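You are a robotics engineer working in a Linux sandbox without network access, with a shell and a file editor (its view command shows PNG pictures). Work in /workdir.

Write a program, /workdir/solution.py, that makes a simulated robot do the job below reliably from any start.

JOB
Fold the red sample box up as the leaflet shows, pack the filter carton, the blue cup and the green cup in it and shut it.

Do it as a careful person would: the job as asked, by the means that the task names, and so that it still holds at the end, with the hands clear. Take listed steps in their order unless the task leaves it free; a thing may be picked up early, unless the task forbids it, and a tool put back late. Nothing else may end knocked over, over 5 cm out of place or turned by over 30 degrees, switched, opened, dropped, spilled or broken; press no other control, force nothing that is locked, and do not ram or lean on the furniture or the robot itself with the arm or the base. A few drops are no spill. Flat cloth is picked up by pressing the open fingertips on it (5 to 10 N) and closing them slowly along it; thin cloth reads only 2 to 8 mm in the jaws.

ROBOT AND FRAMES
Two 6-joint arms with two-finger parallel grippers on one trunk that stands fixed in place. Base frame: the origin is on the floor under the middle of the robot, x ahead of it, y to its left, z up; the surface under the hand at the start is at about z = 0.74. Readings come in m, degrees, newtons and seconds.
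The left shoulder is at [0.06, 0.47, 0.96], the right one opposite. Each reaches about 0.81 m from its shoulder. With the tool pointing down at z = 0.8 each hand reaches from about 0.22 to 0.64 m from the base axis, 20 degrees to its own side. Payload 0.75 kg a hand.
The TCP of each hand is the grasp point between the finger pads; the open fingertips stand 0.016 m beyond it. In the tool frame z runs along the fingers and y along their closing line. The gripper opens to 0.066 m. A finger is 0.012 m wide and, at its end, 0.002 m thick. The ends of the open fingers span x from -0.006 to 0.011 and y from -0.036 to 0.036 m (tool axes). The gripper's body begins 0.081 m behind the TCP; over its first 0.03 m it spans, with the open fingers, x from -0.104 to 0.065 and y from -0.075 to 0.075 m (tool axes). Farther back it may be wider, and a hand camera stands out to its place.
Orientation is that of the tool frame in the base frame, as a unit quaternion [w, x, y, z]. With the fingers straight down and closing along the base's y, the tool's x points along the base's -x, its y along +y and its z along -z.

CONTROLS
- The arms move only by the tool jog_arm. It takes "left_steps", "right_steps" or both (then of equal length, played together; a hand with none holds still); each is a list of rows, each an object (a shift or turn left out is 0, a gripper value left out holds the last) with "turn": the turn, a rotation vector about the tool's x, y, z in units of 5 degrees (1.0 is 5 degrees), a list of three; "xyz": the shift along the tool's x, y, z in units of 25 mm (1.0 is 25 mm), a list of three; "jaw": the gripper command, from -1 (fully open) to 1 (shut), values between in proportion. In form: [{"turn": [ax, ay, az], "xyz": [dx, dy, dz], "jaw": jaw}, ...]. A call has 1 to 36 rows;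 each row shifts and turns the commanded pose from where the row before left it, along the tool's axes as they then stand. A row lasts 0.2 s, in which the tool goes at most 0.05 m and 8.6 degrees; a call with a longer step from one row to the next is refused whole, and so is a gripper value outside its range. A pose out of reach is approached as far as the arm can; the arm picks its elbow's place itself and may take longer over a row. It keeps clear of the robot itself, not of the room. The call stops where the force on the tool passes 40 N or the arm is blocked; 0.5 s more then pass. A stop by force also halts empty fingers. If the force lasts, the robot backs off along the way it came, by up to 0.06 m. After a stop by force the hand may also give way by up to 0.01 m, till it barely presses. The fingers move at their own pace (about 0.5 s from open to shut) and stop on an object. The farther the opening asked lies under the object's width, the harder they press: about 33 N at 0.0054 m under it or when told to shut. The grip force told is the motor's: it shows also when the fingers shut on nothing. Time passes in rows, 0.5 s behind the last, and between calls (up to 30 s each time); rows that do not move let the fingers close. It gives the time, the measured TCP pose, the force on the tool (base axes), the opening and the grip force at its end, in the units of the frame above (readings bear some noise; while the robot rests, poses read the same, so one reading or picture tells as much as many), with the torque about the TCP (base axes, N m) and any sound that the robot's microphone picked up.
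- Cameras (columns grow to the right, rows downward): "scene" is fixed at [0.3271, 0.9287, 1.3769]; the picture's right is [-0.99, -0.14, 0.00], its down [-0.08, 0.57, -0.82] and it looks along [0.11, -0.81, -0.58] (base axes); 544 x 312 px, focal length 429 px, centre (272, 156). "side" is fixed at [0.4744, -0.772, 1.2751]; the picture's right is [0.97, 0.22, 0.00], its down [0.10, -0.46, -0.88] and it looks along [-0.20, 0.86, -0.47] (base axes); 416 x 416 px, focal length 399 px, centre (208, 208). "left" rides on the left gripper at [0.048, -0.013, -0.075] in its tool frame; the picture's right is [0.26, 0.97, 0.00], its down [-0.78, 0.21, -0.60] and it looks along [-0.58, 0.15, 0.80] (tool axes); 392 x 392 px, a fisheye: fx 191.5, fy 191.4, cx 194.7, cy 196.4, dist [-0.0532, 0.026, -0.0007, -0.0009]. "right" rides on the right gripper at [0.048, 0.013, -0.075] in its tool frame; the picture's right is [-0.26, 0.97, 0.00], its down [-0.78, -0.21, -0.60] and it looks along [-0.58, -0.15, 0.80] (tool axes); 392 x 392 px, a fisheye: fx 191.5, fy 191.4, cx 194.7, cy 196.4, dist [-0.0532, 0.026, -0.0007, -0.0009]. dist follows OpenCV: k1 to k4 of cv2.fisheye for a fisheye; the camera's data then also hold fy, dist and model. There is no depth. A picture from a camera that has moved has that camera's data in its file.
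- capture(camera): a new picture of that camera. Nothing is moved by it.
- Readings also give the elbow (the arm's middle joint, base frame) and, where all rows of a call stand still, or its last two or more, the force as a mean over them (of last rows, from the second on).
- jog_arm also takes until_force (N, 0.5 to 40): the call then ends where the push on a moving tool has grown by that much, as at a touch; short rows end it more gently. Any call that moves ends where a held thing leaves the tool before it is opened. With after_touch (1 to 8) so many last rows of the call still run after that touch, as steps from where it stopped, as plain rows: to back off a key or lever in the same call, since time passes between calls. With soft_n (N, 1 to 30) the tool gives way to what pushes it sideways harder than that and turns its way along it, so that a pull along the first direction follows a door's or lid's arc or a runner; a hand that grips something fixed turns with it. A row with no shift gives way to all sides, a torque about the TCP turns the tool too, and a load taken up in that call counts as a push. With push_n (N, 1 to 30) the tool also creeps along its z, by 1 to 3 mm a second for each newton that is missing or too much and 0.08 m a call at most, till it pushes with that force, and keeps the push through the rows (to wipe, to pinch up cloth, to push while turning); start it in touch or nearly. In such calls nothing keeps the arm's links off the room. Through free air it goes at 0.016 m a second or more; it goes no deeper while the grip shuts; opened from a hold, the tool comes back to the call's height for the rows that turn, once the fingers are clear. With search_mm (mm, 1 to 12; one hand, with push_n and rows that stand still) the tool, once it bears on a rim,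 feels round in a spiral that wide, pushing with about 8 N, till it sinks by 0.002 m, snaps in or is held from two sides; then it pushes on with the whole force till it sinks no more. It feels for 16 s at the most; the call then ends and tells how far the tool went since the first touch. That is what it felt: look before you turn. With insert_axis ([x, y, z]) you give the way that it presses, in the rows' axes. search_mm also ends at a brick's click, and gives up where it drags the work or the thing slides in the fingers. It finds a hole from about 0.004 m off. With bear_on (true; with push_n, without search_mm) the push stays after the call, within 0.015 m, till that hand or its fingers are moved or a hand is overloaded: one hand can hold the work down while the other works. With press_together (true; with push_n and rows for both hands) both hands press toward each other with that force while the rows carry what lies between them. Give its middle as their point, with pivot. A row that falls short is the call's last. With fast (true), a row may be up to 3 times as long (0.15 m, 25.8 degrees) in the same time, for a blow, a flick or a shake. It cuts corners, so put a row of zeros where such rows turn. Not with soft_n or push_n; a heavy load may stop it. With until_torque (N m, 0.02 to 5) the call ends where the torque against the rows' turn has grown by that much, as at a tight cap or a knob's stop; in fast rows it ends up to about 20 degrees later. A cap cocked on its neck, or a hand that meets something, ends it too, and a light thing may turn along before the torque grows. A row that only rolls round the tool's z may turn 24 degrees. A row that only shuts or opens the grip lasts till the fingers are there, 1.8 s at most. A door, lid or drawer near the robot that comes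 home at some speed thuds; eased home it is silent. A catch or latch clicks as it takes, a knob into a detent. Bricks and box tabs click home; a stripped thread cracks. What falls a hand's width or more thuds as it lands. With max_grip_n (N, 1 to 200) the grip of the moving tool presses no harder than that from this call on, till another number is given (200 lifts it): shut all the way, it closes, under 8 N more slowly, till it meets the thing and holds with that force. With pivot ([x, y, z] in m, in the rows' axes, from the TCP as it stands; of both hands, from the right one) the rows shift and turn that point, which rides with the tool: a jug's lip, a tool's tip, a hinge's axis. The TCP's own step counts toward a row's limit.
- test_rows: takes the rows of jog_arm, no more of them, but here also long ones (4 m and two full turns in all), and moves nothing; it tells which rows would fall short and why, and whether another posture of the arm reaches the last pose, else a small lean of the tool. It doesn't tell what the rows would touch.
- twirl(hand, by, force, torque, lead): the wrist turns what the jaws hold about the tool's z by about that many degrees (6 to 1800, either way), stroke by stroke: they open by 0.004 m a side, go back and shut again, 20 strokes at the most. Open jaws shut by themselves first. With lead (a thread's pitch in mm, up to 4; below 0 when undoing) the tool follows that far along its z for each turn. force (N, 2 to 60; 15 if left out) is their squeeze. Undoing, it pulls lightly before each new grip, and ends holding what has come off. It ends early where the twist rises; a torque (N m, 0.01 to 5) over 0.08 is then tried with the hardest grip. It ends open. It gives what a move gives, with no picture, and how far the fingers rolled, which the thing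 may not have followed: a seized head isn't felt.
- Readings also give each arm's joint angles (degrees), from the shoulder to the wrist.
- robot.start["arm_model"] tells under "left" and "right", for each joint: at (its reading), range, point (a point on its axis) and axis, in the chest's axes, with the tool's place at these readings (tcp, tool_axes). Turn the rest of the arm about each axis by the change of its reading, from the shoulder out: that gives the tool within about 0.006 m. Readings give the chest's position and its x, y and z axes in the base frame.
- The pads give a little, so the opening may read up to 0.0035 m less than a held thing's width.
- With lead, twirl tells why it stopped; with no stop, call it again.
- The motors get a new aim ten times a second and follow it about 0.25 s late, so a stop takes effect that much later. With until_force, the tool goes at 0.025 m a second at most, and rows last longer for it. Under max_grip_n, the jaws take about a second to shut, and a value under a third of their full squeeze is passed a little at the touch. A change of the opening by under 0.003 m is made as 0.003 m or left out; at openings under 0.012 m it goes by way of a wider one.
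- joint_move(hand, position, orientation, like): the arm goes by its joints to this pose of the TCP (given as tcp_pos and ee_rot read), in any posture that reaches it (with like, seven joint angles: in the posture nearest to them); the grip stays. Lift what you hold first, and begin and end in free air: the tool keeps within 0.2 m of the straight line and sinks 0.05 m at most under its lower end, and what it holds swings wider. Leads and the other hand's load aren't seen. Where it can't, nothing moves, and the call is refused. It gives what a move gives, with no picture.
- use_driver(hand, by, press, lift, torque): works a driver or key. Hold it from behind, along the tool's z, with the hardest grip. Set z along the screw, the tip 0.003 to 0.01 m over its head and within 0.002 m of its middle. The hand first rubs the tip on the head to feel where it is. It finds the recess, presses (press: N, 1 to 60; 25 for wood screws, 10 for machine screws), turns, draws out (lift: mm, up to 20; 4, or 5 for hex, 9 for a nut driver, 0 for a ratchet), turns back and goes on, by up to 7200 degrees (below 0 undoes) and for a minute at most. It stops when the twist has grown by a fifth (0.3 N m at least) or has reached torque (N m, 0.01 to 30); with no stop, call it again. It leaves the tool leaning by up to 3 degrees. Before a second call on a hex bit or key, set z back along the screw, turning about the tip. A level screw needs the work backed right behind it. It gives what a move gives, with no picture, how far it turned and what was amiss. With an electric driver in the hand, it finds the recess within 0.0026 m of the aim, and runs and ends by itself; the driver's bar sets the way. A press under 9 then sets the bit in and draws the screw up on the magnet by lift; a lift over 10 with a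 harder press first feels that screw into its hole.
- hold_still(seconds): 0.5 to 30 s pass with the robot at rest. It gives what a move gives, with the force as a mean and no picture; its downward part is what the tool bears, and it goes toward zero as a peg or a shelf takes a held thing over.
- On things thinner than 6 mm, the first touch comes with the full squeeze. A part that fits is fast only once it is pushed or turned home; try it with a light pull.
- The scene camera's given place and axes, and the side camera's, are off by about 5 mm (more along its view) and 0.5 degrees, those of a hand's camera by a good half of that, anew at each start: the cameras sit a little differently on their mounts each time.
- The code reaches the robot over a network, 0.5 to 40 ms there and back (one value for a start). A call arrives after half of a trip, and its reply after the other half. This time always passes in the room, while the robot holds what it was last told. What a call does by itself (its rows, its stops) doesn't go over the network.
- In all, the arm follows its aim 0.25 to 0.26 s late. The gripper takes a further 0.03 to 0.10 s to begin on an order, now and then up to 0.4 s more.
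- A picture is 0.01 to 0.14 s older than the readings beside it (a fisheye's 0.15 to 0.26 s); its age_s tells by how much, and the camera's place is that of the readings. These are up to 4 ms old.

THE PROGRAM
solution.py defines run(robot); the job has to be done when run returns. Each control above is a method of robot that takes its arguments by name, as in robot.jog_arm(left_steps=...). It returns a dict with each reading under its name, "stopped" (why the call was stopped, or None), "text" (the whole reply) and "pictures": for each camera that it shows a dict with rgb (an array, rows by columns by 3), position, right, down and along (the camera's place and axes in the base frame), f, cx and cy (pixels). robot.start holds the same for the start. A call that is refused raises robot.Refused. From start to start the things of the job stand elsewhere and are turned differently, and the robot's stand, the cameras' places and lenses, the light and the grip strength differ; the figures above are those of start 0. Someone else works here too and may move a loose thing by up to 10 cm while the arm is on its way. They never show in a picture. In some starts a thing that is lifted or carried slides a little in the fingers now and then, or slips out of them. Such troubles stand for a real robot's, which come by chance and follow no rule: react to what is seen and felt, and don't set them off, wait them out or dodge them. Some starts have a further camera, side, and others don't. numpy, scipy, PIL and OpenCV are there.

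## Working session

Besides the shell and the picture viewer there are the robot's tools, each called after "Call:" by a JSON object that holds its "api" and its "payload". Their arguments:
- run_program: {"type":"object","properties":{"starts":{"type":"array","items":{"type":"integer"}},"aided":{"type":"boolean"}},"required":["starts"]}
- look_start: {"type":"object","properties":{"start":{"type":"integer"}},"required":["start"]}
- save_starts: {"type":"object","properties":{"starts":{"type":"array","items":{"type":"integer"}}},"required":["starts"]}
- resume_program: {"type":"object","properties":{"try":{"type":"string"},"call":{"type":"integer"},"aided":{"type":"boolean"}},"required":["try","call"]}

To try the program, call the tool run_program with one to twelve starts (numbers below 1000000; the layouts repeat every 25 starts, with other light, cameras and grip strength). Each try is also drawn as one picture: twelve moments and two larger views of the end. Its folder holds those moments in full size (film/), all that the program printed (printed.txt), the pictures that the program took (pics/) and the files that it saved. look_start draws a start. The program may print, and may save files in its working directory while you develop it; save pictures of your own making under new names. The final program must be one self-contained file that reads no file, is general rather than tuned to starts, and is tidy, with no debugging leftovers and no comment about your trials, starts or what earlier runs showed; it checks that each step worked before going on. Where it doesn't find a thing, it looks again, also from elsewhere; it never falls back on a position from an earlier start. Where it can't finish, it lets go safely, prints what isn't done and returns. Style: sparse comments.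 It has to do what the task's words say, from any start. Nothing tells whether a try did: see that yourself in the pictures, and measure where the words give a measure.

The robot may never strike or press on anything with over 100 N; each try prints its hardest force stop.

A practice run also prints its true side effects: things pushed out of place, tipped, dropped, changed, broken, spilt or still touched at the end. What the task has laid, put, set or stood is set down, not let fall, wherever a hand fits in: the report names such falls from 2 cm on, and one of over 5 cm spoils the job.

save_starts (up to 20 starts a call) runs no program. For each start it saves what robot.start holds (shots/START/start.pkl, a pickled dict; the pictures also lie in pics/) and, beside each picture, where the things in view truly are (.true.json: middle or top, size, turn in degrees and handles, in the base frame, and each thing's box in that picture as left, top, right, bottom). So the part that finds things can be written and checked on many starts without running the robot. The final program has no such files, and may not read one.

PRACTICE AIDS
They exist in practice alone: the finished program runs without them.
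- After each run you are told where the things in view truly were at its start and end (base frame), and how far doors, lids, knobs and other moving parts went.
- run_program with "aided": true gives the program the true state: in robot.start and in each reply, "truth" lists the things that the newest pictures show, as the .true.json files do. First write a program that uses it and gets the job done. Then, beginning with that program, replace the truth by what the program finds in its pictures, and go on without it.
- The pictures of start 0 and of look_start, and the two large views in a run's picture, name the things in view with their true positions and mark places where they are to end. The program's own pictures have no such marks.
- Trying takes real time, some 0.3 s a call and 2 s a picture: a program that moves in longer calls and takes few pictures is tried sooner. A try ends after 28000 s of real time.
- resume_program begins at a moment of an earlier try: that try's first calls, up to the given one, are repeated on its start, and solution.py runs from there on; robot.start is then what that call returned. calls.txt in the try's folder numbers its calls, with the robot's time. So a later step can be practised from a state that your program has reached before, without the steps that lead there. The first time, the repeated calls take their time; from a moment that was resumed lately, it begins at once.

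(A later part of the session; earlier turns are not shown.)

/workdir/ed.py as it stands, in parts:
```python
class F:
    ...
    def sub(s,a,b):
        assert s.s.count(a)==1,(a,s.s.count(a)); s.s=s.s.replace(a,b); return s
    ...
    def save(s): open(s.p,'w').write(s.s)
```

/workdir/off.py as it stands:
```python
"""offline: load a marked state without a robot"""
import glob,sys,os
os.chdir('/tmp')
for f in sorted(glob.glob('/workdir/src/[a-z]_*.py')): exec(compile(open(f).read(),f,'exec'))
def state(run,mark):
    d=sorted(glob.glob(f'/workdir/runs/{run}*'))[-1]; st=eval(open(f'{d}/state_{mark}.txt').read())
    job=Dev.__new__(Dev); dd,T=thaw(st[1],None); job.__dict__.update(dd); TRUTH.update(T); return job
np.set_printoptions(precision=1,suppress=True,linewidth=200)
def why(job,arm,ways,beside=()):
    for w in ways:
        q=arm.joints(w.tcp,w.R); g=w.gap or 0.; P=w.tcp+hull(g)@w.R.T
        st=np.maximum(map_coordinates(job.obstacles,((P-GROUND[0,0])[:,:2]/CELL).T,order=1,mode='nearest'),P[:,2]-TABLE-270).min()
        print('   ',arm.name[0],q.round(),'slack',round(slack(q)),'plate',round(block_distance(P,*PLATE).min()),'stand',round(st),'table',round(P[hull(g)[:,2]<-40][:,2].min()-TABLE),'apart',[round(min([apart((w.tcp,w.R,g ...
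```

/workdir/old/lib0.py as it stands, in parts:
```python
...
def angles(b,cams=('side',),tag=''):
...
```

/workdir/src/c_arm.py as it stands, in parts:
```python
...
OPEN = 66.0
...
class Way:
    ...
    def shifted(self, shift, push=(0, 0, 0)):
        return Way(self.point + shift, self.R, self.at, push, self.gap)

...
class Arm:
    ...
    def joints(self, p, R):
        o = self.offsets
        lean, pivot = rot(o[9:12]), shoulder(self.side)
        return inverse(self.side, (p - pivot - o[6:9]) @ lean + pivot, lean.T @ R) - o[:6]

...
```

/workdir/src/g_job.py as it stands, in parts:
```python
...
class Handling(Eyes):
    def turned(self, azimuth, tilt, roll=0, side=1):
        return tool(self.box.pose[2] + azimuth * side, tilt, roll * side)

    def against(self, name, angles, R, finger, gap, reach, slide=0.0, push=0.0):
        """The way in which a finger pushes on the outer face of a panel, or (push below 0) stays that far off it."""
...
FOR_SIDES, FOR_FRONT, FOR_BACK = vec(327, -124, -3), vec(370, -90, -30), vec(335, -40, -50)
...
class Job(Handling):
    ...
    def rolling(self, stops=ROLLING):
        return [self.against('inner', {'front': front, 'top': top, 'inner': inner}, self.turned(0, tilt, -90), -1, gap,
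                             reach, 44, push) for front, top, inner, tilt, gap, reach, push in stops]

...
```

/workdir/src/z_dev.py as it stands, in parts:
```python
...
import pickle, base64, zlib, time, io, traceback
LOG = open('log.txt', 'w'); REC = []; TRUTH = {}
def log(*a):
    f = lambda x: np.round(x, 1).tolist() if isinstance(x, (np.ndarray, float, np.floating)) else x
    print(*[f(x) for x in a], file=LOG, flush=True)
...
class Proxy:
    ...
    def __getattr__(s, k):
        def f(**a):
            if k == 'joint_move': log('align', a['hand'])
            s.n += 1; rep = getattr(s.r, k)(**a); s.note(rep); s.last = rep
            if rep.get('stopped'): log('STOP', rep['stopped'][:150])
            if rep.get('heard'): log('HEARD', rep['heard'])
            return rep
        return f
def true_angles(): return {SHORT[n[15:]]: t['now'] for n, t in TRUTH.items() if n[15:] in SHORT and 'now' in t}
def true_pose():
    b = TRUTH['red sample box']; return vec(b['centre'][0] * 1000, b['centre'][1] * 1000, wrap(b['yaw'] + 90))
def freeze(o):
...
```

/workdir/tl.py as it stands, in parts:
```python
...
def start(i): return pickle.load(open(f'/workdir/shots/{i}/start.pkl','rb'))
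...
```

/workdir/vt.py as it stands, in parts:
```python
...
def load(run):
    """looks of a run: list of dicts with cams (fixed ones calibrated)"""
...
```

```bash
cd /workdir; grep -n -A32 "STEP 10" runs/074_start14/log.txt | cut -c1-220; grep -n -A22 "STEP 10" runs/074_start17/log.txt | cut -c1-220;  grep -n -A22 "STEP 10" runs/074_start19/log.txt | cut -c1-220
```

```text
139:STEP 10 lock the front wall
140-align left
141-[651] look clamp d=1 err [-0.5, 0.3, 0.4] sR=84(83)
142-[660] clamped r aim [-4.5, -95.9, 45.4] err [-0.1, 0.6, 0.3] F [5.0, 3.0, -0.0] w 1.9 sR=84
143-[666] look slide d=4 err [-0.8, -0.1, 0.5]
144-align left
145-[672] look raise_front d=1 err [-0.8, 0.7, -0.0]
146-[683] under l aim [-145.0, 74.0, 3.8] err [1.2, 0.9, -0.6] F [-7.0, 2.0, 4.0] w 65.8 back=1 sR=85 front=1 box [2.0, -1.0, -1.0] tilt 3 0.7
147-choice right [(25, -40, 3.0), -50, 15, -90] 11.1
148-[692] look press d=2 err [-1.9, -0.5, 0.6]
149-[698] look raise_front d=0 err [-1.3, 1.0, -0.2] front=0(8)
150-[707] raised l aim [-62.3, 44.0, 93.7] err [1.0, 4.7, -1.5] F [-16.0, 8.0, 1.0] w 66.0 r aim [22.8, -39.5, 3.5] err [0.5, -1.5, -0.7] F [-1.0, -3.0, 28.0] w 0.0 back=0 feR=89 feL=89 front=88 inner=4 top=5 box [1.0, -
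151-[714] look raise_front d=1 err [-1.3, 0.9, 0.1] front=48(47)
152-[722] roll l aim [-98.5, 44.0, 90.6] err [1.2, 1.5, -0.4] F [-11.0, 7.0, 1.0] w 49.7 feR=87 feL=86 front=70 inner=2 top=2
153-[725] roll l aim [-53.7, 44.0, 95.6] err [-0.2, 2.6, -1.3] F [-15.0, 7.0, 1.0] w 49.4 feR=90 feL=91 front=91 inner=6 top=8
154-[726] roll l aim [-41.2, 44.0, 90.6] err [-3.6, 2.5, 0.9] F [-21.0, 10.0, 9.0] w 48.7 feR=98 feL=94 inner=11 top=14
155-[728] roll l aim [-33.4, 44.0, 81.4] err [-0.4, 2.8, 0.9] F [-14.0, 9.0, 8.0] w 49.2 feR=88 sR=84 feL=88 front=82 inner=14 top=40 box [4.0, -4.0, -2.0]
156-[729] roll l aim [-25.7, 44.0, 67.9] err [3.3, 3.2, 0.8] F [-9.0, 6.0, 6.0] w 50.2 feR=95 feL=98 front=91 inner=12 top=53 box [4.0, -4.0, -2.0]
157-[730] roll l aim [-26.1, 44.0, 55.2] err [2.3, 3.1, -0.6] F [1.0, -1.0, 7.0] w 50.2 sL=87 feR=90 sR=87 feL=90 front=84 inner=13 top=81 box [4.0, -4.0, -2.0]
158-[731] roll l aim [-25.9, 44.0, 47.4] err [2.0, 3.2, -0.8] F [-10.0, 7.0, 6.0] w 50.2 sL=90 feR=89 sR=90 feL=89 top=93 box [4.0, -4.0, -2.0]
159-[733] roll l aim [-22.9, 44.0, 32.4] err [0.6, 1.4, -2.2] F [-12.0, 8.0, 6.0] w 47.0 front=88 inner=32 top=97 box [4.0, -4.0, -2.0]
160-[734] roll l aim [-27.2, 44.0, 20.3] err [1.6, 0.3, 1.1] F [-14.0, 8.0, 6.0] w 44.2 inner=44 box [4.0, -4.0, -2.0]
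161-[734] roll l aim [-31.6, 44.0, 16.3] err [3.6, 0.3, 2.1] F [13.0, -5.0, 4.0] w 38.2 inner=50 box [4.0, -4.0, -2.0]
162-[735] roll l aim [-36.5, 44.0, 12.9] err [2.7, 0.5, 0.7] F [22.0, -11.0, -1.0] w 33.1 front=89 inner=61 top=98 box [4.0, -3.0, -2.0]
163-[736] roll l aim [-40.4, 44.0, 10.9] err [4.9, 0.6, 2.8] F [22.0, -10.0, -0.0] w 28.8 inner=62 box [4.0, -3.0, -2.0]
164-[737] pinched l aim [-40.4, 44.0, 10.9] err [4.9, 0.5, 3.5] F [14.0, -6.0, 1.0] w 20.4 inner=72 top=90 box [3.0, -2.0, -1.0]
165-[739] rock l aim [-65.6, 44.0, 9.0] err [0.1, 0.6, 4.5] F [10.0, -6.0, 3.0] w 10.6 sL=89 sR=89 front=90 inner=108 top=70 box [3.0, -3.0, -1.0]
166-[740] rock l aim [-65.6, 44.0, 9.0] err [3.1, 0.5, 5.1] F [-15.0, 9.0, 8.0] w 8.2 inner=105 top=76 box [3.0, -3.0, -1.0]
167-[741] rock l aim [-65.6, 44.0, 9.0] err [4.8, 0.5, 4.2] F [21.0, -11.0, 0.0] w 9.6 inner=106 top=75 box [3.0, -2.0, -1.0]
168-HEARD click, click
169-[743] rock l aim [-65.6, 44.0, 9.0] err [2.1, 0.5, 3.9] F [-19.0, 11.0, 9.0] w 8.4 feR=90 feL=90 front=90 inner=99 top=81 box [2.0, -1.0, -0.0]
170-choice right [(-59.5, -30, 54), np.float64(-60.841439966844376), 25, 90] -0.7
171-[759] pressed l aim [-65.6, 44.0, 9.0] err [3.1, 0.0, 4.1] F [-4.0, 1.0, 7.0] w 8.4 r aim [-59.5, -30.0, 54.8] err [0.7, -0.9, -1.7] F [1.0, 0.0, 27.0] w 0.0  box [3.0, -2.0, -0.0]
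219:STEP 10 lock the front wall
220-align left
221-[1258] look clamp d=1 err [-0.6, 0.6, 0.5] sL=73(84) sR=90(86)
222-[1265] clamped r aim [-4.5, -91.6, 45.7] err [0.5, 1.5, 2.0] F [3.0, 3.0, -1.0] w 1.8 sR=88 box [2.0, 2.0, -0.0] tilt 1 0.7
223-[1269] look slide d=3 err [-1.9, -2.2, 0.8] sL=73(84)
224-[1275] look raise_front d=2 err [-1.5, -0.5, 0.1] sL=73(84)
225-[1286] under l aim [-145.0, 74.0, 3.8] err [2.7, 0.2, -0.1] F [-5.0, 2.0, 4.0] w 66.0 back=1 front=2 sR=86 box [2.0, -1.0, -1.0] tilt 2 0.7
226-choice right [(25, -40, 3.0), -50, 15, -90] 11.2
227-[1295] look press d=5 err [0.4, -3.1, 1.4] sL=73(84)
228-[1302] look raise_front d=3 err [-1.1, -0.5, 0.2] front=0(9) sL=73(84)
229-[1311] raised l aim [-62.3, 44.0, 93.7] err [1.2, 4.4, -1.2] F [-15.0, 9.0, 1.0] w 66.0 r aim [22.6, -38.8, 3.5] err [-0.7, -0.3, 0.9] F [-2.0, -8.0, 31.0] w 0.0 feL=89 back=0 front=89 top=5 inner=4 feR=90
230-[1318] look raise_front d=2 err [0.0, -3.2, 0.7] front=49(48) sL=73(83)
231-[1326] roll l aim [-98.5, 44.0, 90.6] err [0.4, 0.5, 0.2] F [-8.0, 7.0, 0.0] w 49.8 feL=87 front=70 top=2 inner=2 feR=87 box [2.0, 3.0, -1.0]
232-[1329] roll l aim [-53.7, 44.0, 95.6] err [-1.0, 2.2, -2.9] F [-14.0, 7.0, -0.0] w 49.5 feL=91 front=91 top=8 inner=6 feR=90 box [2.0, 3.0, -1.0]
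233-[1330] roll l aim [-41.2, 44.0, 90.6] err [-3.7, 2.0, -0.3] F [-23.0, 12.0, 11.0] w 48.6 feL=96 top=14 inner=11 sR=85 feR=99 box [2.0, 3.0, -1.0]
234-[1332] roll l aim [-33.4, 44.0, 81.4] err [-2.7, 2.6, 2.1] F [-18.0, 9.0, 10.0] w 48.9 feL=88 front=84 top=36 inner=13 feR=89 box [5.0, 1.0, -3.0]
235-[1333] roll l aim [-25.7, 44.0, 67.9] err [2.9, 2.6, -0.5] F [-8.0, 5.0, 8.0] w 50.4 feL=97 front=91 top=55 inner=12 feR=95 box [5.0, 1.0, -3.0]
236-[1334] roll l aim [-26.1, 44.0, 55.2] err [0.6, 2.9, -2.2] F [1.0, -0.0, 8.0] w 50.4 sL=88 feL=89 front=84 top=84 sR=88 feR=89 box [5.0, 1.0, -3.0]
237-[1335] roll l aim [-25.9, 44.0, 47.4] err [0.9, 2.7, -0.9] F [-10.0, 6.0, 7.0] w 50.4 sL=90 top=94 inner=13 sR=90 box [5.0, 1.0, -3.0]
238-[1337] roll l aim [-22.9, 44.0, 32.4] err [-0.9, 1.0, -2.5] F [-11.0, 8.0, 7.0] w 47.4 front=88 top=97 inner=32 box [5.0, 1.0, -3.0]
239-[1338] roll l aim [-27.2, 44.0, 20.3] err [0.5, 0.1, -0.6] F [-12.0, 8.0, 6.0] w 43.8 top=98 inner=45 box [6.0, 1.0, -3.0]
240-[1339] roll l aim [-31.6, 44.0, 16.3] err [-0.0, 0.2, -1.9] F [16.0, -9.0, -1.0] w 38.4 front=89 inner=55 box [6.0, 1.0, -3.0]
241-[1340] roll l aim [-36.5, 44.0, 12.9] err [1.4, 0.9, -0.3] F [21.0, -10.0, -2.0] w 33.3 inner=61 box [6.0, 1.0, -3.0]
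177:STEP 10 lock the front wall
178-[922] look clamp d=1 err [1.7, -0.9, 0.7] sR=85(85)
179-[928] clamped r aim [-4.5, -94.8, 45.6] err [0.2, -0.4, 0.8] F [4.0, 4.0, -1.0] w 1.8 
180-[936] look slide d=3 err [-0.2, -0.8, 0.7]
181-[941] look raise_front d=1 err [-0.2, 0.3, 0.3]
182-[952] under l aim [-145.0, 74.0, 3.8] err [1.2, -0.2, 0.4] F [-7.0, 2.0, 5.0] w 66.0 front=1 back=1 box [-3.0, -3.0, -0.0] tilt 2 0.7
183-choice right [(25, -40, 3.0), -50, 15, -90] 11.2
184-[961] look press d=6 err [0.7, -0.6, 0.8]
185-[970] look raise_front d=2 err [-0.4, 0.6, 1.0] front=0(7)
186-[979] raised l aim [-62.3, 44.0, 93.7] err [0.6, 3.3, 0.2] F [-15.0, 9.0, -0.0] w 66.0 r aim [25.4, -35.7, 3.5] err [0.5, 2.2, -0.2] F [-0.0, -4.0, 28.0] w 0.0 feL=89 front=88 top=5 inner=4 back=0 feR=89
187-[986] look raise_front d=2 err [1.1, -0.1, 1.1] front=47(47)
188-[993] roll l aim [-98.5, 44.0, 90.6] err [0.7, 1.6, 11.4] F [-9.0, 6.0, 1.0] w 49.7 feL=86 front=70 top=2 inner=2 feR=87
189-[996] roll l aim [-53.7, 44.0, 95.6] err [1.7, 3.6, 9.3] F [-14.0, 7.0, 1.0] w 49.5 feL=91 front=91 top=8 inner=7 feR=90
190-[998] roll l aim [-41.2, 44.0, 90.6] err [1.3, 3.4, 9.8] F [-15.0, 9.0, 5.0] w 49.5 feL=94 top=15 inner=13 sR=84 feR=96 box [-1.0, 2.0, -1.0]
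191-[999] roll l aim [-33.4, 44.0, 81.4] err [1.3, 3.7, 10.6] F [-13.0, 7.0, 7.0] w 49.7 feL=89 front=86 top=34 inner=15 feR=89 box [-1.0, 2.0, -1.0]
192-[1000] roll l aim [-25.7, 44.0, 67.9] err [2.7, 3.3, 10.3] F [-11.0, 7.0, 6.0] w 49.9 feL=96 front=91 top=46 inner=14 feR=94 box [-1.0, 2.0, -1.0]
193-[1002] roll l aim [-26.1, 44.0, 55.2] err [2.2, 3.8, 10.0] F [3.0, -1.0, 8.0] w 50.4 sL=84 feL=90 front=84 top=68 feR=90 box [-1.0, 2.0, -1.0]
194-[1002] roll l aim [-25.9, 44.0, 47.4] err [2.2, 3.9, 10.1] F [-10.0, 8.0, 6.0] w 50.4 sL=86 feL=89 front=83 top=79 inner=14 sR=86 feR=89 box [-1.0, 2.0, -1.0]
195-[1004] roll l aim [-22.9, 44.0, 32.4] err [0.2, 2.6, 10.2] F [-12.0, 9.0, 7.0] w 47.4 sL=90 front=84 top=90 inner=22 sR=90 box [-1.0, 2.0, -1.0]
196-[1005] roll l aim [-27.2, 44.0, 20.3] err [1.8, 1.9, 12.0] F [-14.0, 9.0, 6.0] w 43.0 feL=89 front=86 top=86 inner=40 feR=89 box [-1.0, 2.0, -1.0]
197-[1006] roll l aim [-31.6, 44.0, 16.3] err [1.9, 1.8, 10.9] F [14.0, -7.0, 3.0] w 38.2 front=88 top=91 inner=44 box [0.0, 2.0, -1.0]
198-[1007] roll l aim [-36.5, 44.0, 12.9] err [2.2, 1.4, 11.3] F [20.0, -11.0, -2.0] w 33.4 front=88 top=97 inner=45 box [0.0, 2.0, -1.0]
199-[1008] roll l aim [-40.4, 44.0, 10.9] err [2.4, 1.4, 11.3] F [20.0, -9.0, -1.0] w 27.1 inner=52 box [0.0, 2.0, -1.0]
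```

```bash
cd /workdir; cat x8.py; cat mk.py; sed -n 540,600p runs/074_start16/calls.txt | cut -c1-200
```

```text
class Test(Dev):
    def test(s, stage):
        if stage is None: s.survey()
        s.work(int(stage or 0), LAST)
"""mk.py test.py [run:mark ...]"""
import sys,glob,re,py_compile
src=''.join(open(f).read() for f in sorted(glob.glob('/workdir/src/[a-z]_*.py'))); S={}
for a in sys.argv[2:]:
    run,mark=a.split(':'); d=sorted(glob.glob(f'/workdir/runs/{run}')+glob.glob(f'/workdir/runs/{run}_*'))[0]; st=eval(open(f'{d}/state_{mark}.txt').read())
    t=[l for l in open(d+'/calls.txt') if re.match(rf'\s*{st[0]}\b',l)]; print(d.split('/')[-1],st[0],t[0][:60].strip() if t else None)
    S[float(re.search(r'(\d+\.\d+) ?s',t[0])[1])]=(st,mark)
open('/workdir/solution.py','w').write(src+f'STATE={S or None!r}; STAGE=None\n'+open(sys.argv[1]).read()); py_compile.compile('/workdir/solution.py',doraise=True)
540 864.5 s jog_arm
541 865.5 s hold_still
542 865.5 s capture
543 865.5 s capture
544 865.6 s capture
545 865.6 s capture
546 874.8 s jog_arm
547 878.3 s hold_still
548 881.0 s jog_arm
549 882.1 s hold_still
550 882.1 s capture
551 882.1 s capture
552 882.1 s capture
553 882.1 s capture
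554 885.9 s jog_arm
555 886.9 s jog_arm
556 890.4 s jog_arm
557 893.4 s jog_arm
558 894.7 s jog_arm
559 896.0 s jog_arm
560 897.5 s jog_arm
561 898.8 s jog_arm
562 899.7 s jog_arm
563 901.0 s jog_arm
564 902.0 s jog_arm
565 902.9 s jog_arm
566 903.8 s jog_arm
567 904.6 s jog_arm
568 905.9 s jog_arm
569 907.2 s jog_arm
570 908.6 s jog_arm
571 909.9 s jog_arm
572 911.2 s jog_arm
573 914.8 s jog_arm
574 922.8 s jog_arm
575 923.8 s jog_arm
576 924.9 s jog_arm
577 926.6 s jog_arm
578 928.4 s jog_arm
579 929.7 s jog_arm
580 931.0 s jog_arm
581 932.4 s jog_arm
582 933.7 s jog_arm
583 935.0 s jog_arm
584 937.2 s jog_arm
585 938.5 s jog_arm
586 939.9 s jog_arm
587 941.2 s jog_arm
588 942.5 s jog_arm
589 943.8 s jog_arm
590 945.8 s jog_arm
591 947.1 s jog_arm
592 948.5 s jog_arm
593 949.8 s jog_arm
594 951.1 s jog_arm
595 952.5 s jog_arm
596 954.6 s jog_arm
597 956.0 s jog_arm
598 957.3 s jog_arm
599 958.6 s jog_arm
600 960.0 s jog_arm
```

```bash
cd /workdir; cat > t49.py <<'E'
from off import *
for run in ('074_start14','074_start16','074_start17','074_start19'):
    j=state(run,10); j.box.pose=FOR_FRONT.copy(); j.box.angles['front']=48
    print(run, j.left.offsets[:6])
    s=j.rolling([(48,0,0,20,50,40,-10)])[0]
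    ways=[j.against('inner', {'front': front}, j.turned(0, 20, -90), 1, OPEN, reach, 44, push) for front, reach, push in ((70, 37, 0), (52, 40, -8), (52, 75, -8))]
    for w in ways+[s.shifted(25*Z),s,s.shifted(65*Z),s.shifted(105*Z)]+j.rolling()[:3]:
        print(w.tcp, j.left.joints(w.tcp,w.R))
E
python3 t49.py; python3 - <<'E'
import pickle
s=pickle.load(open('/workdir/shots/16/start.pkl','rb'))
for j in s['arm_model']['left']['joints'] if 'joints' in s['arm_model']['left'] else s['arm_model']['left']: print(j)
E
```

```text
074_start14 [-1.4  0.1  0.2  4.4  0.4  1.5]
[332.3 -12.2 854.1] [ -62.9   35.3   79.7   10.2   48.4 -134. ]
[302.7   4.9 836. ] [ -65.2   32.2   89.2   12.7   42.8 -139.3]
[285.7  14.7 865.1] [ -66.7   26.8   92.3   12.5   45.3 -140.1]
[244.8  38.3 830.3] [ -70.8   24.9  103.7   17.3   37.5 -149.5]
[244.8  38.3 805.3] [ -70.8   28.   104.4   19.3   34.  -152. ]
[244.8  38.3 870.3] [ -70.7   20.5  101.8   14.8   43.4 -146.1]
[244.8  38.3 910.3] [ -70.7   16.8   98.9   12.8   49.6 -143.3]
[283.   16.2 836.9] [ -67.    29.2   94.4   14.1   41.1 -142.4]
[321.8  -6.2 841.9] [ -63.7   34.6   83.5   11.2   45.6 -136.1]
[332.6 -12.4 836.9] [ -62.8   36.9   80.4   10.7   46.2 -134.8]
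074_start16 [ 0.1 -0.1 -0.  -0.5  0.1  1.2]
[332.3 -12.2 854.1] [ -64.8   35.9   79.5   15.6   49.  -134.2]
[302.7   4.9 836. ] [ -67.2   32.8   89.1   18.2   43.4 -139.5]
[285.7  14.7 865.1] [ -68.7   27.4   92.2   18.    45.9 -140.3]
[244.8  38.3 830.3] [ -72.7   25.5  103.5   22.7   38.1 -149.8]
[244.8  38.3 805.3] [ -72.7   28.6  104.2   24.8   34.7 -152.3]
[244.8  38.3 870.3] [ -72.7   21.2  101.6   20.2   44.  -146.4]
[244.8  38.3 910.3] [ -72.7   17.5   98.7   18.2   50.3 -143.5]
[283.   16.2 836.9] [ -68.9   29.8   94.2   19.5   41.7 -142.6]
[321.8  -6.2 841.9] [ -65.6   35.2   83.3   16.7   46.2 -136.3]
[332.6 -12.4 836.9] [ -64.8   37.5   80.2   16.2   46.8 -135. ]
074_start17 [-0.1  0.1  0.1 -2.5 -2.8 -0.2]
[332.3 -12.2 854.1] [ -64.5   36.3   78.3   17.4   52.3 -132.4]
[302.7   4.9 836. ] [ -66.9   33.2   88.    19.9   46.6 -137.7]
[285.7  14.7 865.1] [ -68.4   27.8   91.2   19.7   49.1 -138.5]
[244.8  38.3 830.3] [ -72.4   25.9  102.6   24.4   41.2 -147.9]
[244.8  38.3 805.3] [ -72.4   28.9  103.3   26.3   37.7 -150.3]
[244.8  38.3 870.3] [ -72.4   21.5  100.7   21.9   47.  -144.5]
[244.8  38.3 910.3] [ -72.4   17.9   97.8   20.    53.3 -141.7]
[283.   16.2 836.9] [ -68.6   30.2   93.3   21.2   44.9 -140.7]
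[321.8  -6.2 841.9] [ -65.3   35.6   82.2   18.4   49.4 -134.5]
[332.6 -12.4 836.9] [ -64.5   37.9   79.1   17.9   50.  -133.2]
074_start19 [-0.4  0.  -0.2  0.2 -1.8  0.4]
[332.3 -12.2 854.1] [ -64.    36.2   79.    14.8   50.9 -133.1]
[302.7   4.9 836. ] [ -66.4   33.1   88.6   17.3   45.2 -138.4]
[285.7  14.7 865.1] [ -67.9   27.7   91.8   17.1   47.7 -139.2]
[244.8  38.3 830.3] [ -71.9   25.8  103.3   22.    39.8 -148.6]
[244.8  38.3 805.3] [ -71.9   28.8  103.9   24.    36.4 -151.1]
[244.8  38.3 870.3] [ -71.9   21.4  101.4   19.4   45.7 -145.3]
[244.8  38.3 910.3] [ -71.9   17.7   98.5   17.4   51.9 -142.4]
[283.   16.2 836.9] [ -68.1   30.1   93.9   18.7   43.5 -141.5]
[321.8  -6.2 841.9] [ -64.8   35.5   82.9   15.8   48.  -135.2]
[332.6 -12.4 836.9] [ -64.    37.8   79.7   15.3   48.7 -133.9]
at
range
point
axis
slides
tcp
tool_axes
```

```bash
cd /workdir; python3 - <<'E'
from ed import F
F('z_dev.py').sub("""            if rep.get('heard'): log('HEARD', rep['heard'])
""","""            if rep.get('heard'): log('HEARD', rep['heard'])
            odd = [l for l in rep.get('text', '').split('\\n') if not re.match(r'(time_s|left_|right_|chest|heard|$)', l) and k != 'capture']
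            key = re.sub(r'[-\\d., ]+', '#', ' '.join(odd))
            if key not in SEEN or 'short' in key: SEEN.add(key); log('TEXT', s.n, k, ' | '.join(odd)[:400], [x for x in rep if not re.match('left_|right_|chest|time|text|stopped|pictures|truth', x)])
""").sub("REC = []; TRUTH = {}","REC = []; TRUTH = {}; SEEN = set()").save()
E
./go 10 074_start16:10; cat ed.py
```

```text
074_start16 502 502 808.8 s capture
class F:
    def __init__(s,n): s.p='/workdir/src/'+n; s.s=open(s.p).read()
    def sub(s,a,b):
        assert s.s.count(a)==1,(a,s.s.count(a)); s.s=s.s.replace(a,b); return s
    def between(s,a,b,new):
        assert s.s.count(a)==1,(a,s.s.count(a)); i=s.s.index(a); j=s.s.index(b,i) if b else len(s.s); s.s=s.s[:i]+new+s.s[j:]; return s
    def save(s): open(s.p,'w').write(s.s)
```

Call:
{"api": "resume_program", "payload": {"try": "074_start16", "call": 502, "aided": true}}

```text
start 16: the program ran to its end; ended at 1081 s after 155 calls; force stops 0; side effects: sample box is still touched; picture: runs/075_start16/film.png
truly, at the start (base frame, m): red sample box middle [0.33, -0.122, 0.741], turned -81.0 degrees; filter carton middle [0.444, 0.082, 0.755], turned -11.0 degrees; red sample box inside top [0.332, -0.122, 0.743], turned -81.0 degrees; blue cup middle [0.31, -0.314, 0.756], turned 90.0 degrees; green cup middle [0.435, -0.364, 0.754], turned 155.0 degrees; red sample box left back ear middle [0.398, 0.007, 0.741], turned to 0.0 degrees (shut 90.0, open 0.0); red sample box left side middle [0.311, -0.007, 0.741], turned to 0.0 degrees (shut 90.0, open 0.0); red sample box left lid wing middle [0.486, 0.01, 0.741], turned to 0.0 degrees (shut 90.0, open 0.0); red sample box left front ear middle [0.223, -0.022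, 0.741], turned to -0.0 degrees (shut 90.0, open 0.0); red sample box back wall middle [0.418, -0.107, 0.741], turned to -0.0 degrees (shut 90.0, open 0.0); red sample box lid middle [0.5, -0.094, 0.741], turned to -0.0 degrees (shut 90.0, open 0.0); red sample box front wall middle [0.243, -0.136, 0.741], turned to -0.0 degrees (shut 90.0, open 0.0); red sample box right side middle [0.349, -0.236, 0.741], turned to 0.0 degrees (shut 90.0, open 0.0); red sample box right front ear middle [0.26, -0.251, 0.741], turned to -0.0 degrees (shut 90.0, open 0.0); red sample box wall top middle [0.215, -0.141, 0.741], turned to -0.0 degrees (shut 90.0, open 0.0); red sample box inner wall middle [0.188, -0.145, 0.741], turned to -0.0 degrees (shut 90.0, open 0.0)
truly, at the end (base frame, m): red sample box middle [0.363, -0.088, 0.741], turned -120.0 degrees; filter carton middle [0.342, 0.298, 0.755], turned 0.0 degrees; red sample box inside top [0.364, -0.089, 0.743], turned -120.0 degrees; blue cup middle [0.408, -0.508, 0.756], turned 55.0 degrees; green cup middle [0.319, -0.488, 0.754], turned 140.0 degrees; red sample box right back ear middle [0.384, -0.177, 0.769], turned to 85.8 degrees (shut 90.0, open 0.0); red sample box right side middle [0.316, -0.169, 0.766], turned to 84.2 degrees (shut 90.0, open 0.0); red sample box back wall middle [0.44, -0.133, 0.741], turned to 0.1 degrees (shut 90.0, open 0.0); red sample box inner wall middle [0.253, -0.024, 0.791], turned to 1.2 degrees (shut 90.0, open 0.0); red sample box right front ear middle [0.276, -0.113, 0.769], turned to 86.6 degrees (shut 90.0, open 0.0); red sample box wall top middle [0.271, -0.035, 0.773], turned to 1.2 degrees (shut 90.0, open 0.0); red sample box front wall middle [0.29, -0.046, 0.756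], turned to 37.0 degrees (shut 90.0, open 0.0); red sample box left back ear middle [0.452, -0.059, 0.772], turned to 86.0 degrees (shut 90.0, open 0.0); red sample box left front ear middle [0.344, 0.003, 0.772], turned to 87.0 degrees (shut 90.0, open 0.0); red sample box left side middle [0.412, -0.004, 0.765], turned to 76.8 degrees (shut 90.0, open 0.0); red sample box lid middle [0.512, -0.174, 0.742], turned to -0.0 degrees (shut 90.0, open 0.0)
truly, parts that move: red sample box left back ear turns from 90 (shut) to 0 (open) degrees: 0 at the start, -8.8 to 145.2 on the way, 86 at the end; red sample box left side turns from 90 (shut) to 0 (open) degrees: 0 at the start, -0.1 to 138.8 on the way, 76.8 at the end; red sample box left lid wing turns from 90 (shut) to 0 (open) degrees: 0 at the start, 0 to 0.2 on the way, 0.2 at the end; red sample box left front ear turns from 90 (shut) to 0 (open) degrees: -0 at the start, -8.8 to 146.3 on the way, 87 at the end; red sample box back wall turns from 90 (shut) to 0 (open) degrees: -0 at the start, -0.7 to 1.8 on the way, 0.1 at the end; red sample box lid turns from 90 (shut) to 0 (open) degrees: -0 at the start, -0.1 to 1.1 on the way, -0 at the end; red sample box front wall turns from 90 (shut) to 0 (open) degrees: -0 at the start, -0 to 89.1 on the way, 37 at the end; red sample box right side turns from 90 (shut) to 0 (open) degrees: 0 at the start, 0 to 140.9 on the way, 84.2 at the end
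```

```bash
cd /workdir; sed -n 75,130p runs/074_start16/log.txt | cut -c1-200 | grep -v "^\[.*prising"; grep -n -B14 -A6 "missed the card" runs/074_start17/log.txt | cut -c1-200 | head -130
```

```text
[298] look fold_side d=1 err [-0.9, -0.8, -0.6] sL=12(13)
TROUBLE the side is too low for a finger
align left
align left
align right
align right
[325] look inspect d=8 err [-0.1, 0.4, -0.1] sL=13(16)
[356] look inspect d=0 err [-0.1, 0.2, -0.0] sL=15(16)
choice right [0, 1] 25.9
[380] look prise d=1 err [-0.7, -0.2, -0.1]
[388] pressed r aim [0.0, 87.2, 3.0] err [-0.1, -0.3, -0.1] F [-3.0, -4.0, 22.0] w 56.1 sL=16
[394] spanned r aim [0.0, 87.2, 3.0] err [0.6, -1.4, -0.4] F [-2.0, -3.0, 24.0] w 48.6  box [1.0, 3.0, 0.0]
[414] look prise d=3 err [-0.5, -0.8, -0.2] sL=32(33)
[414] prised sL=33
choice right [(0, -45, 3.0), -100, 35, 90] 30
[424] look press d=0 err [-0.6, -0.9, -0.2]
[435] look fold_side d=0 err [-0.4, -1.2, -0.2] sL=25(27)
[444] over l aim [0.0, 64.3, 31.1] err [-0.3, 2.3, -4.0] F [-8.0, 21.0, 8.0] w 30.3 beL=-5 sL=138 feL=-5
[462] look fold_side d=1 err [0.0, -0.8, -0.1] sL=79(82)
[462] done beL=-1 sL=82 feL=-1
MARK 5 306
STEP 5 fold the right side
choice right [0, -1] 30
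[477] look prise d=0 err [0.1, -0.9, -0.1]
[483] pressed r aim [0.0, -87.2, 3.0] err [-1.9, -1.8, -0.2] F [1.0, -0.0, 26.0] w 55.8 
[489] spanned r aim [0.0, -87.2, 3.0] err [-2.0, 0.5, 0.0] F [-3.0, -3.0, 24.0] w 49.6 
[508] look prise d=5 err [-1.1, -1.5, -0.3] sR=21(19)
[508] prised sR=19 box [1.0, 2.0, 0.0]
choice left [(0, 45, 3.0), -50, 25, 90] 8.5
[521] look press d=1 err [-0.4, -1.0, -0.2]
[533] look fold_side d=4 err [-0.3, -1.8, -0.3] sR=21(19)
[544] over r aim [-0.0, -61.3, 28.1] err [0.4, -0.8, -0.2] F [-8.0, -8.0, 10.0] w 30.3 sL=79 sR=140 feR=-10 beR=-10
[562] look fold_side d=2 err [0.3, -0.3, -0.5] sR=84(84)
[562] done sL=79 sR=84 feR=-1 beR=-0
MARK 6 366
STEP 6 fold a front ear
choice left [105, 1] 18.6
choice right [(110, -10, 3.0), -50, 15, 0] 30
[573] look press d=0 err [0.5, -0.7, -0.4]
[585] look clamp d=1 err [0.2, 0.4, -0.5] sL=78(79) feL=4(-1)
115-[567] look clamp d=2 err [-1.5, -0.3, 0.4] sL=82(84) feL=-2(-2) feR=0(-7) beR=0(-7)
116-[577] clamped l aim [-98.9, 98.6, 46.5] err [1.0, 0.2, 1.1] F [-9.0, 11.0, 4.0] w 1.8 sL=83 feL=-1 box [2.0, 1.0, -0.0]
117-[584] over l aim [-29.3, 73.9, 32.8] err [1.1, 0.7, 0.9] F [-9.0, 12.0, 4.0] w 1.8 r aim [108.3, -10.8, 4.4] err [0.4, 0.2, 1.0] F [-6.0, -6.0, 27.0] w 0.0 sL=82 lid=1 feL=146 box [2.0, 1.0, -0.0]
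118-[604] look fold_ear d=1 err [-2.1, -0.3, 0.4] feL=88(87) feR=0(-7) beR=0(-7)
119-[604] done feL=87 box [2.0, -0.0, -0.0]
120-MARK 7 374
121-STEP 7 fold a back ear
122-choice left [90, -1] -41.6
123-choice right [(0, -20, 3.0), -75, 35, 90] 8.4
124-[622] look press d=2 err [-1.7, -2.1, 0.5] feR=0(-7) beR=0(-7)
125-TIGHT left -19.0
126-align left
127-[634] look clamp d=2 err [-1.6, -1.2, 0.2] sL=79(83) beL=-2(-2) feR=0(-7) beR=0(-7)
128-[644] clamped l aim [77.9, 122.0, 44.4] err [-5.0, 5.4, -4.1] F [-11.0, 9.0, 3.0] w 0.0  box [2.0, 2.0, -0.0]
129:TROUBLE the jaws missed the card
130-align left
131-align right
132-[668] look inspect d=11 err [-2.0, -0.3, 0.0] beL=1(-2) feR=0(-7) beR=0(-6)
133-align left
134-[700] look inspect d=1 err [-1.5, -0.7, -0.1] beL=-1(-2) feR=0(-7) beR=0(-6)
135-choice left [90, -1] -41.6
136-choice right [(0, -20, 3.0), -75, 35, 90] 9.8
137-[730] look press d=2 err [-1.7, -2.7, 0.2] feR=0(-7) beR=0(-6)
138-TIGHT left -19.0
139-align left
140-[743] look clamp d=2 err [-0.3, -2.1, -0.1] sL=81(83) beL=-1(-2) feR=0(-7) beR=0(-6)
141-[754] clamped l aim [73.0, 126.1, 44.4] err [-7.0, 7.1, -5.4] F [-10.0, 8.0, 1.0] w 0.0 lid=-0 box [2.0, 2.0, 0.0]
142:TROUBLE the jaws missed the card
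143-align left
144-align left
145-align right
146-align right
147-[779] look inspect d=14 err [-1.2, 0.3, 0.7] beL=1(-2) feR=0(-7) beR=0(-6)
148-align left
149-align left
150-[812] look inspect d=1 err [-1.0, -0.3, 0.7] beL=-1(-2) feR=0(-7) beR=0(-6)
151-choice left [90, -1] -41.6
152-choice right [(0, -20, 3.0), -75, 35, -90] 8.8
153-[835] look press d=2 err [-0.5, -2.0, 0.8] feR=0(-7) beR=0(-6)
154-TIGHT left -18.5
155-align left
156-[850] look clamp d=2 err [-0.7, -1.8, -0.1] sL=81(83) beL=-2(-2) feR=0(-6) beR=0(-6)
157-[860] clamped l aim [72.3, 129.1, 44.3] err [-5.9, 6.9, -1.6] F [9.0, -8.0, -1.0] w 0.0  box [2.0, 3.0, 0.0]
158:TROUBLE the jaws missed the card
159-align left
160-align left
161-align right
162-align right
163-[879] look inspect d=11 err [-1.3, -0.2, 0.6] beL=1(-2) feR=0(-6) beR=0(-6)
164-align left
--
189-[1041] look clamp d=2 err [-0.8, -1.1, -0.1] sL=73(83) feL=88(95) sR=85(84) feR=0(-6) beR=-6(-5)
190-[1050] clamped r aim [103.1, -99.2, 46.0] err [-0.0, 0.2, -0.4] F [10.0, 7.0, -0.0] w 1.8 sL=84 feL=95 box [2.0, 0.0, 0.0]
191-[1057] over r aim [29.3, -72.4, 32.0] err [0.9, -0.3, -0.6] F [8.0, 8.0, -7.0] w 1.8 l aim [-11.0, -1.3, 4.1] err [0.5, -2.5, -0.7] F [-5.0, 9.0, 19.0] w 0.0 beR=145 sR=85 box [2.0, 0.0, -1.0]
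192-[1077] look fold_ear d=1 err [-1.5, -0.1, 0.4] sL=73(84) feR=0(-6) beR=87(87)
193-[1077] done feL=87 beR=87
194-MARK 9 631
195-STEP 9 fold a front ear
196-choice right [90, -1] 13.6
197-choice left [(0, 20, 3.0), -100, 35, 90] 6.2
198-align right
199-[1093] look press d=1 err [-1.0, -0.4, 0.3] sL=73(84) feR=0(-6)
200-[1104] look clamp d=2 err [-1.4, -0.2, 0.2] sL=73(84) sR=86(85) feR=99(-6)
201-[1112] look clamp d=1 err [-0.8, -0.3, 0.3] sL=73(84) sR=90(85) feR=87(-6)
202-[1121] clamped r aim [-63.3, -49.0, 46.7] err [-0.7, -0.1, -0.5] F [1.0, 3.0, -1.0] w 0.0 
203:TROUBLE the jaws missed the card
204-align left
205-align left
206-align right
207-align right
208-[1140] look inspect d=24 err [-0.9, 0.8, 0.2] sL=73(84) feR=-8(-6)
209-[1171] look inspect d=1 err [-0.7, -0.5, 0.1] sL=73(84) feR=-8(-6)
```

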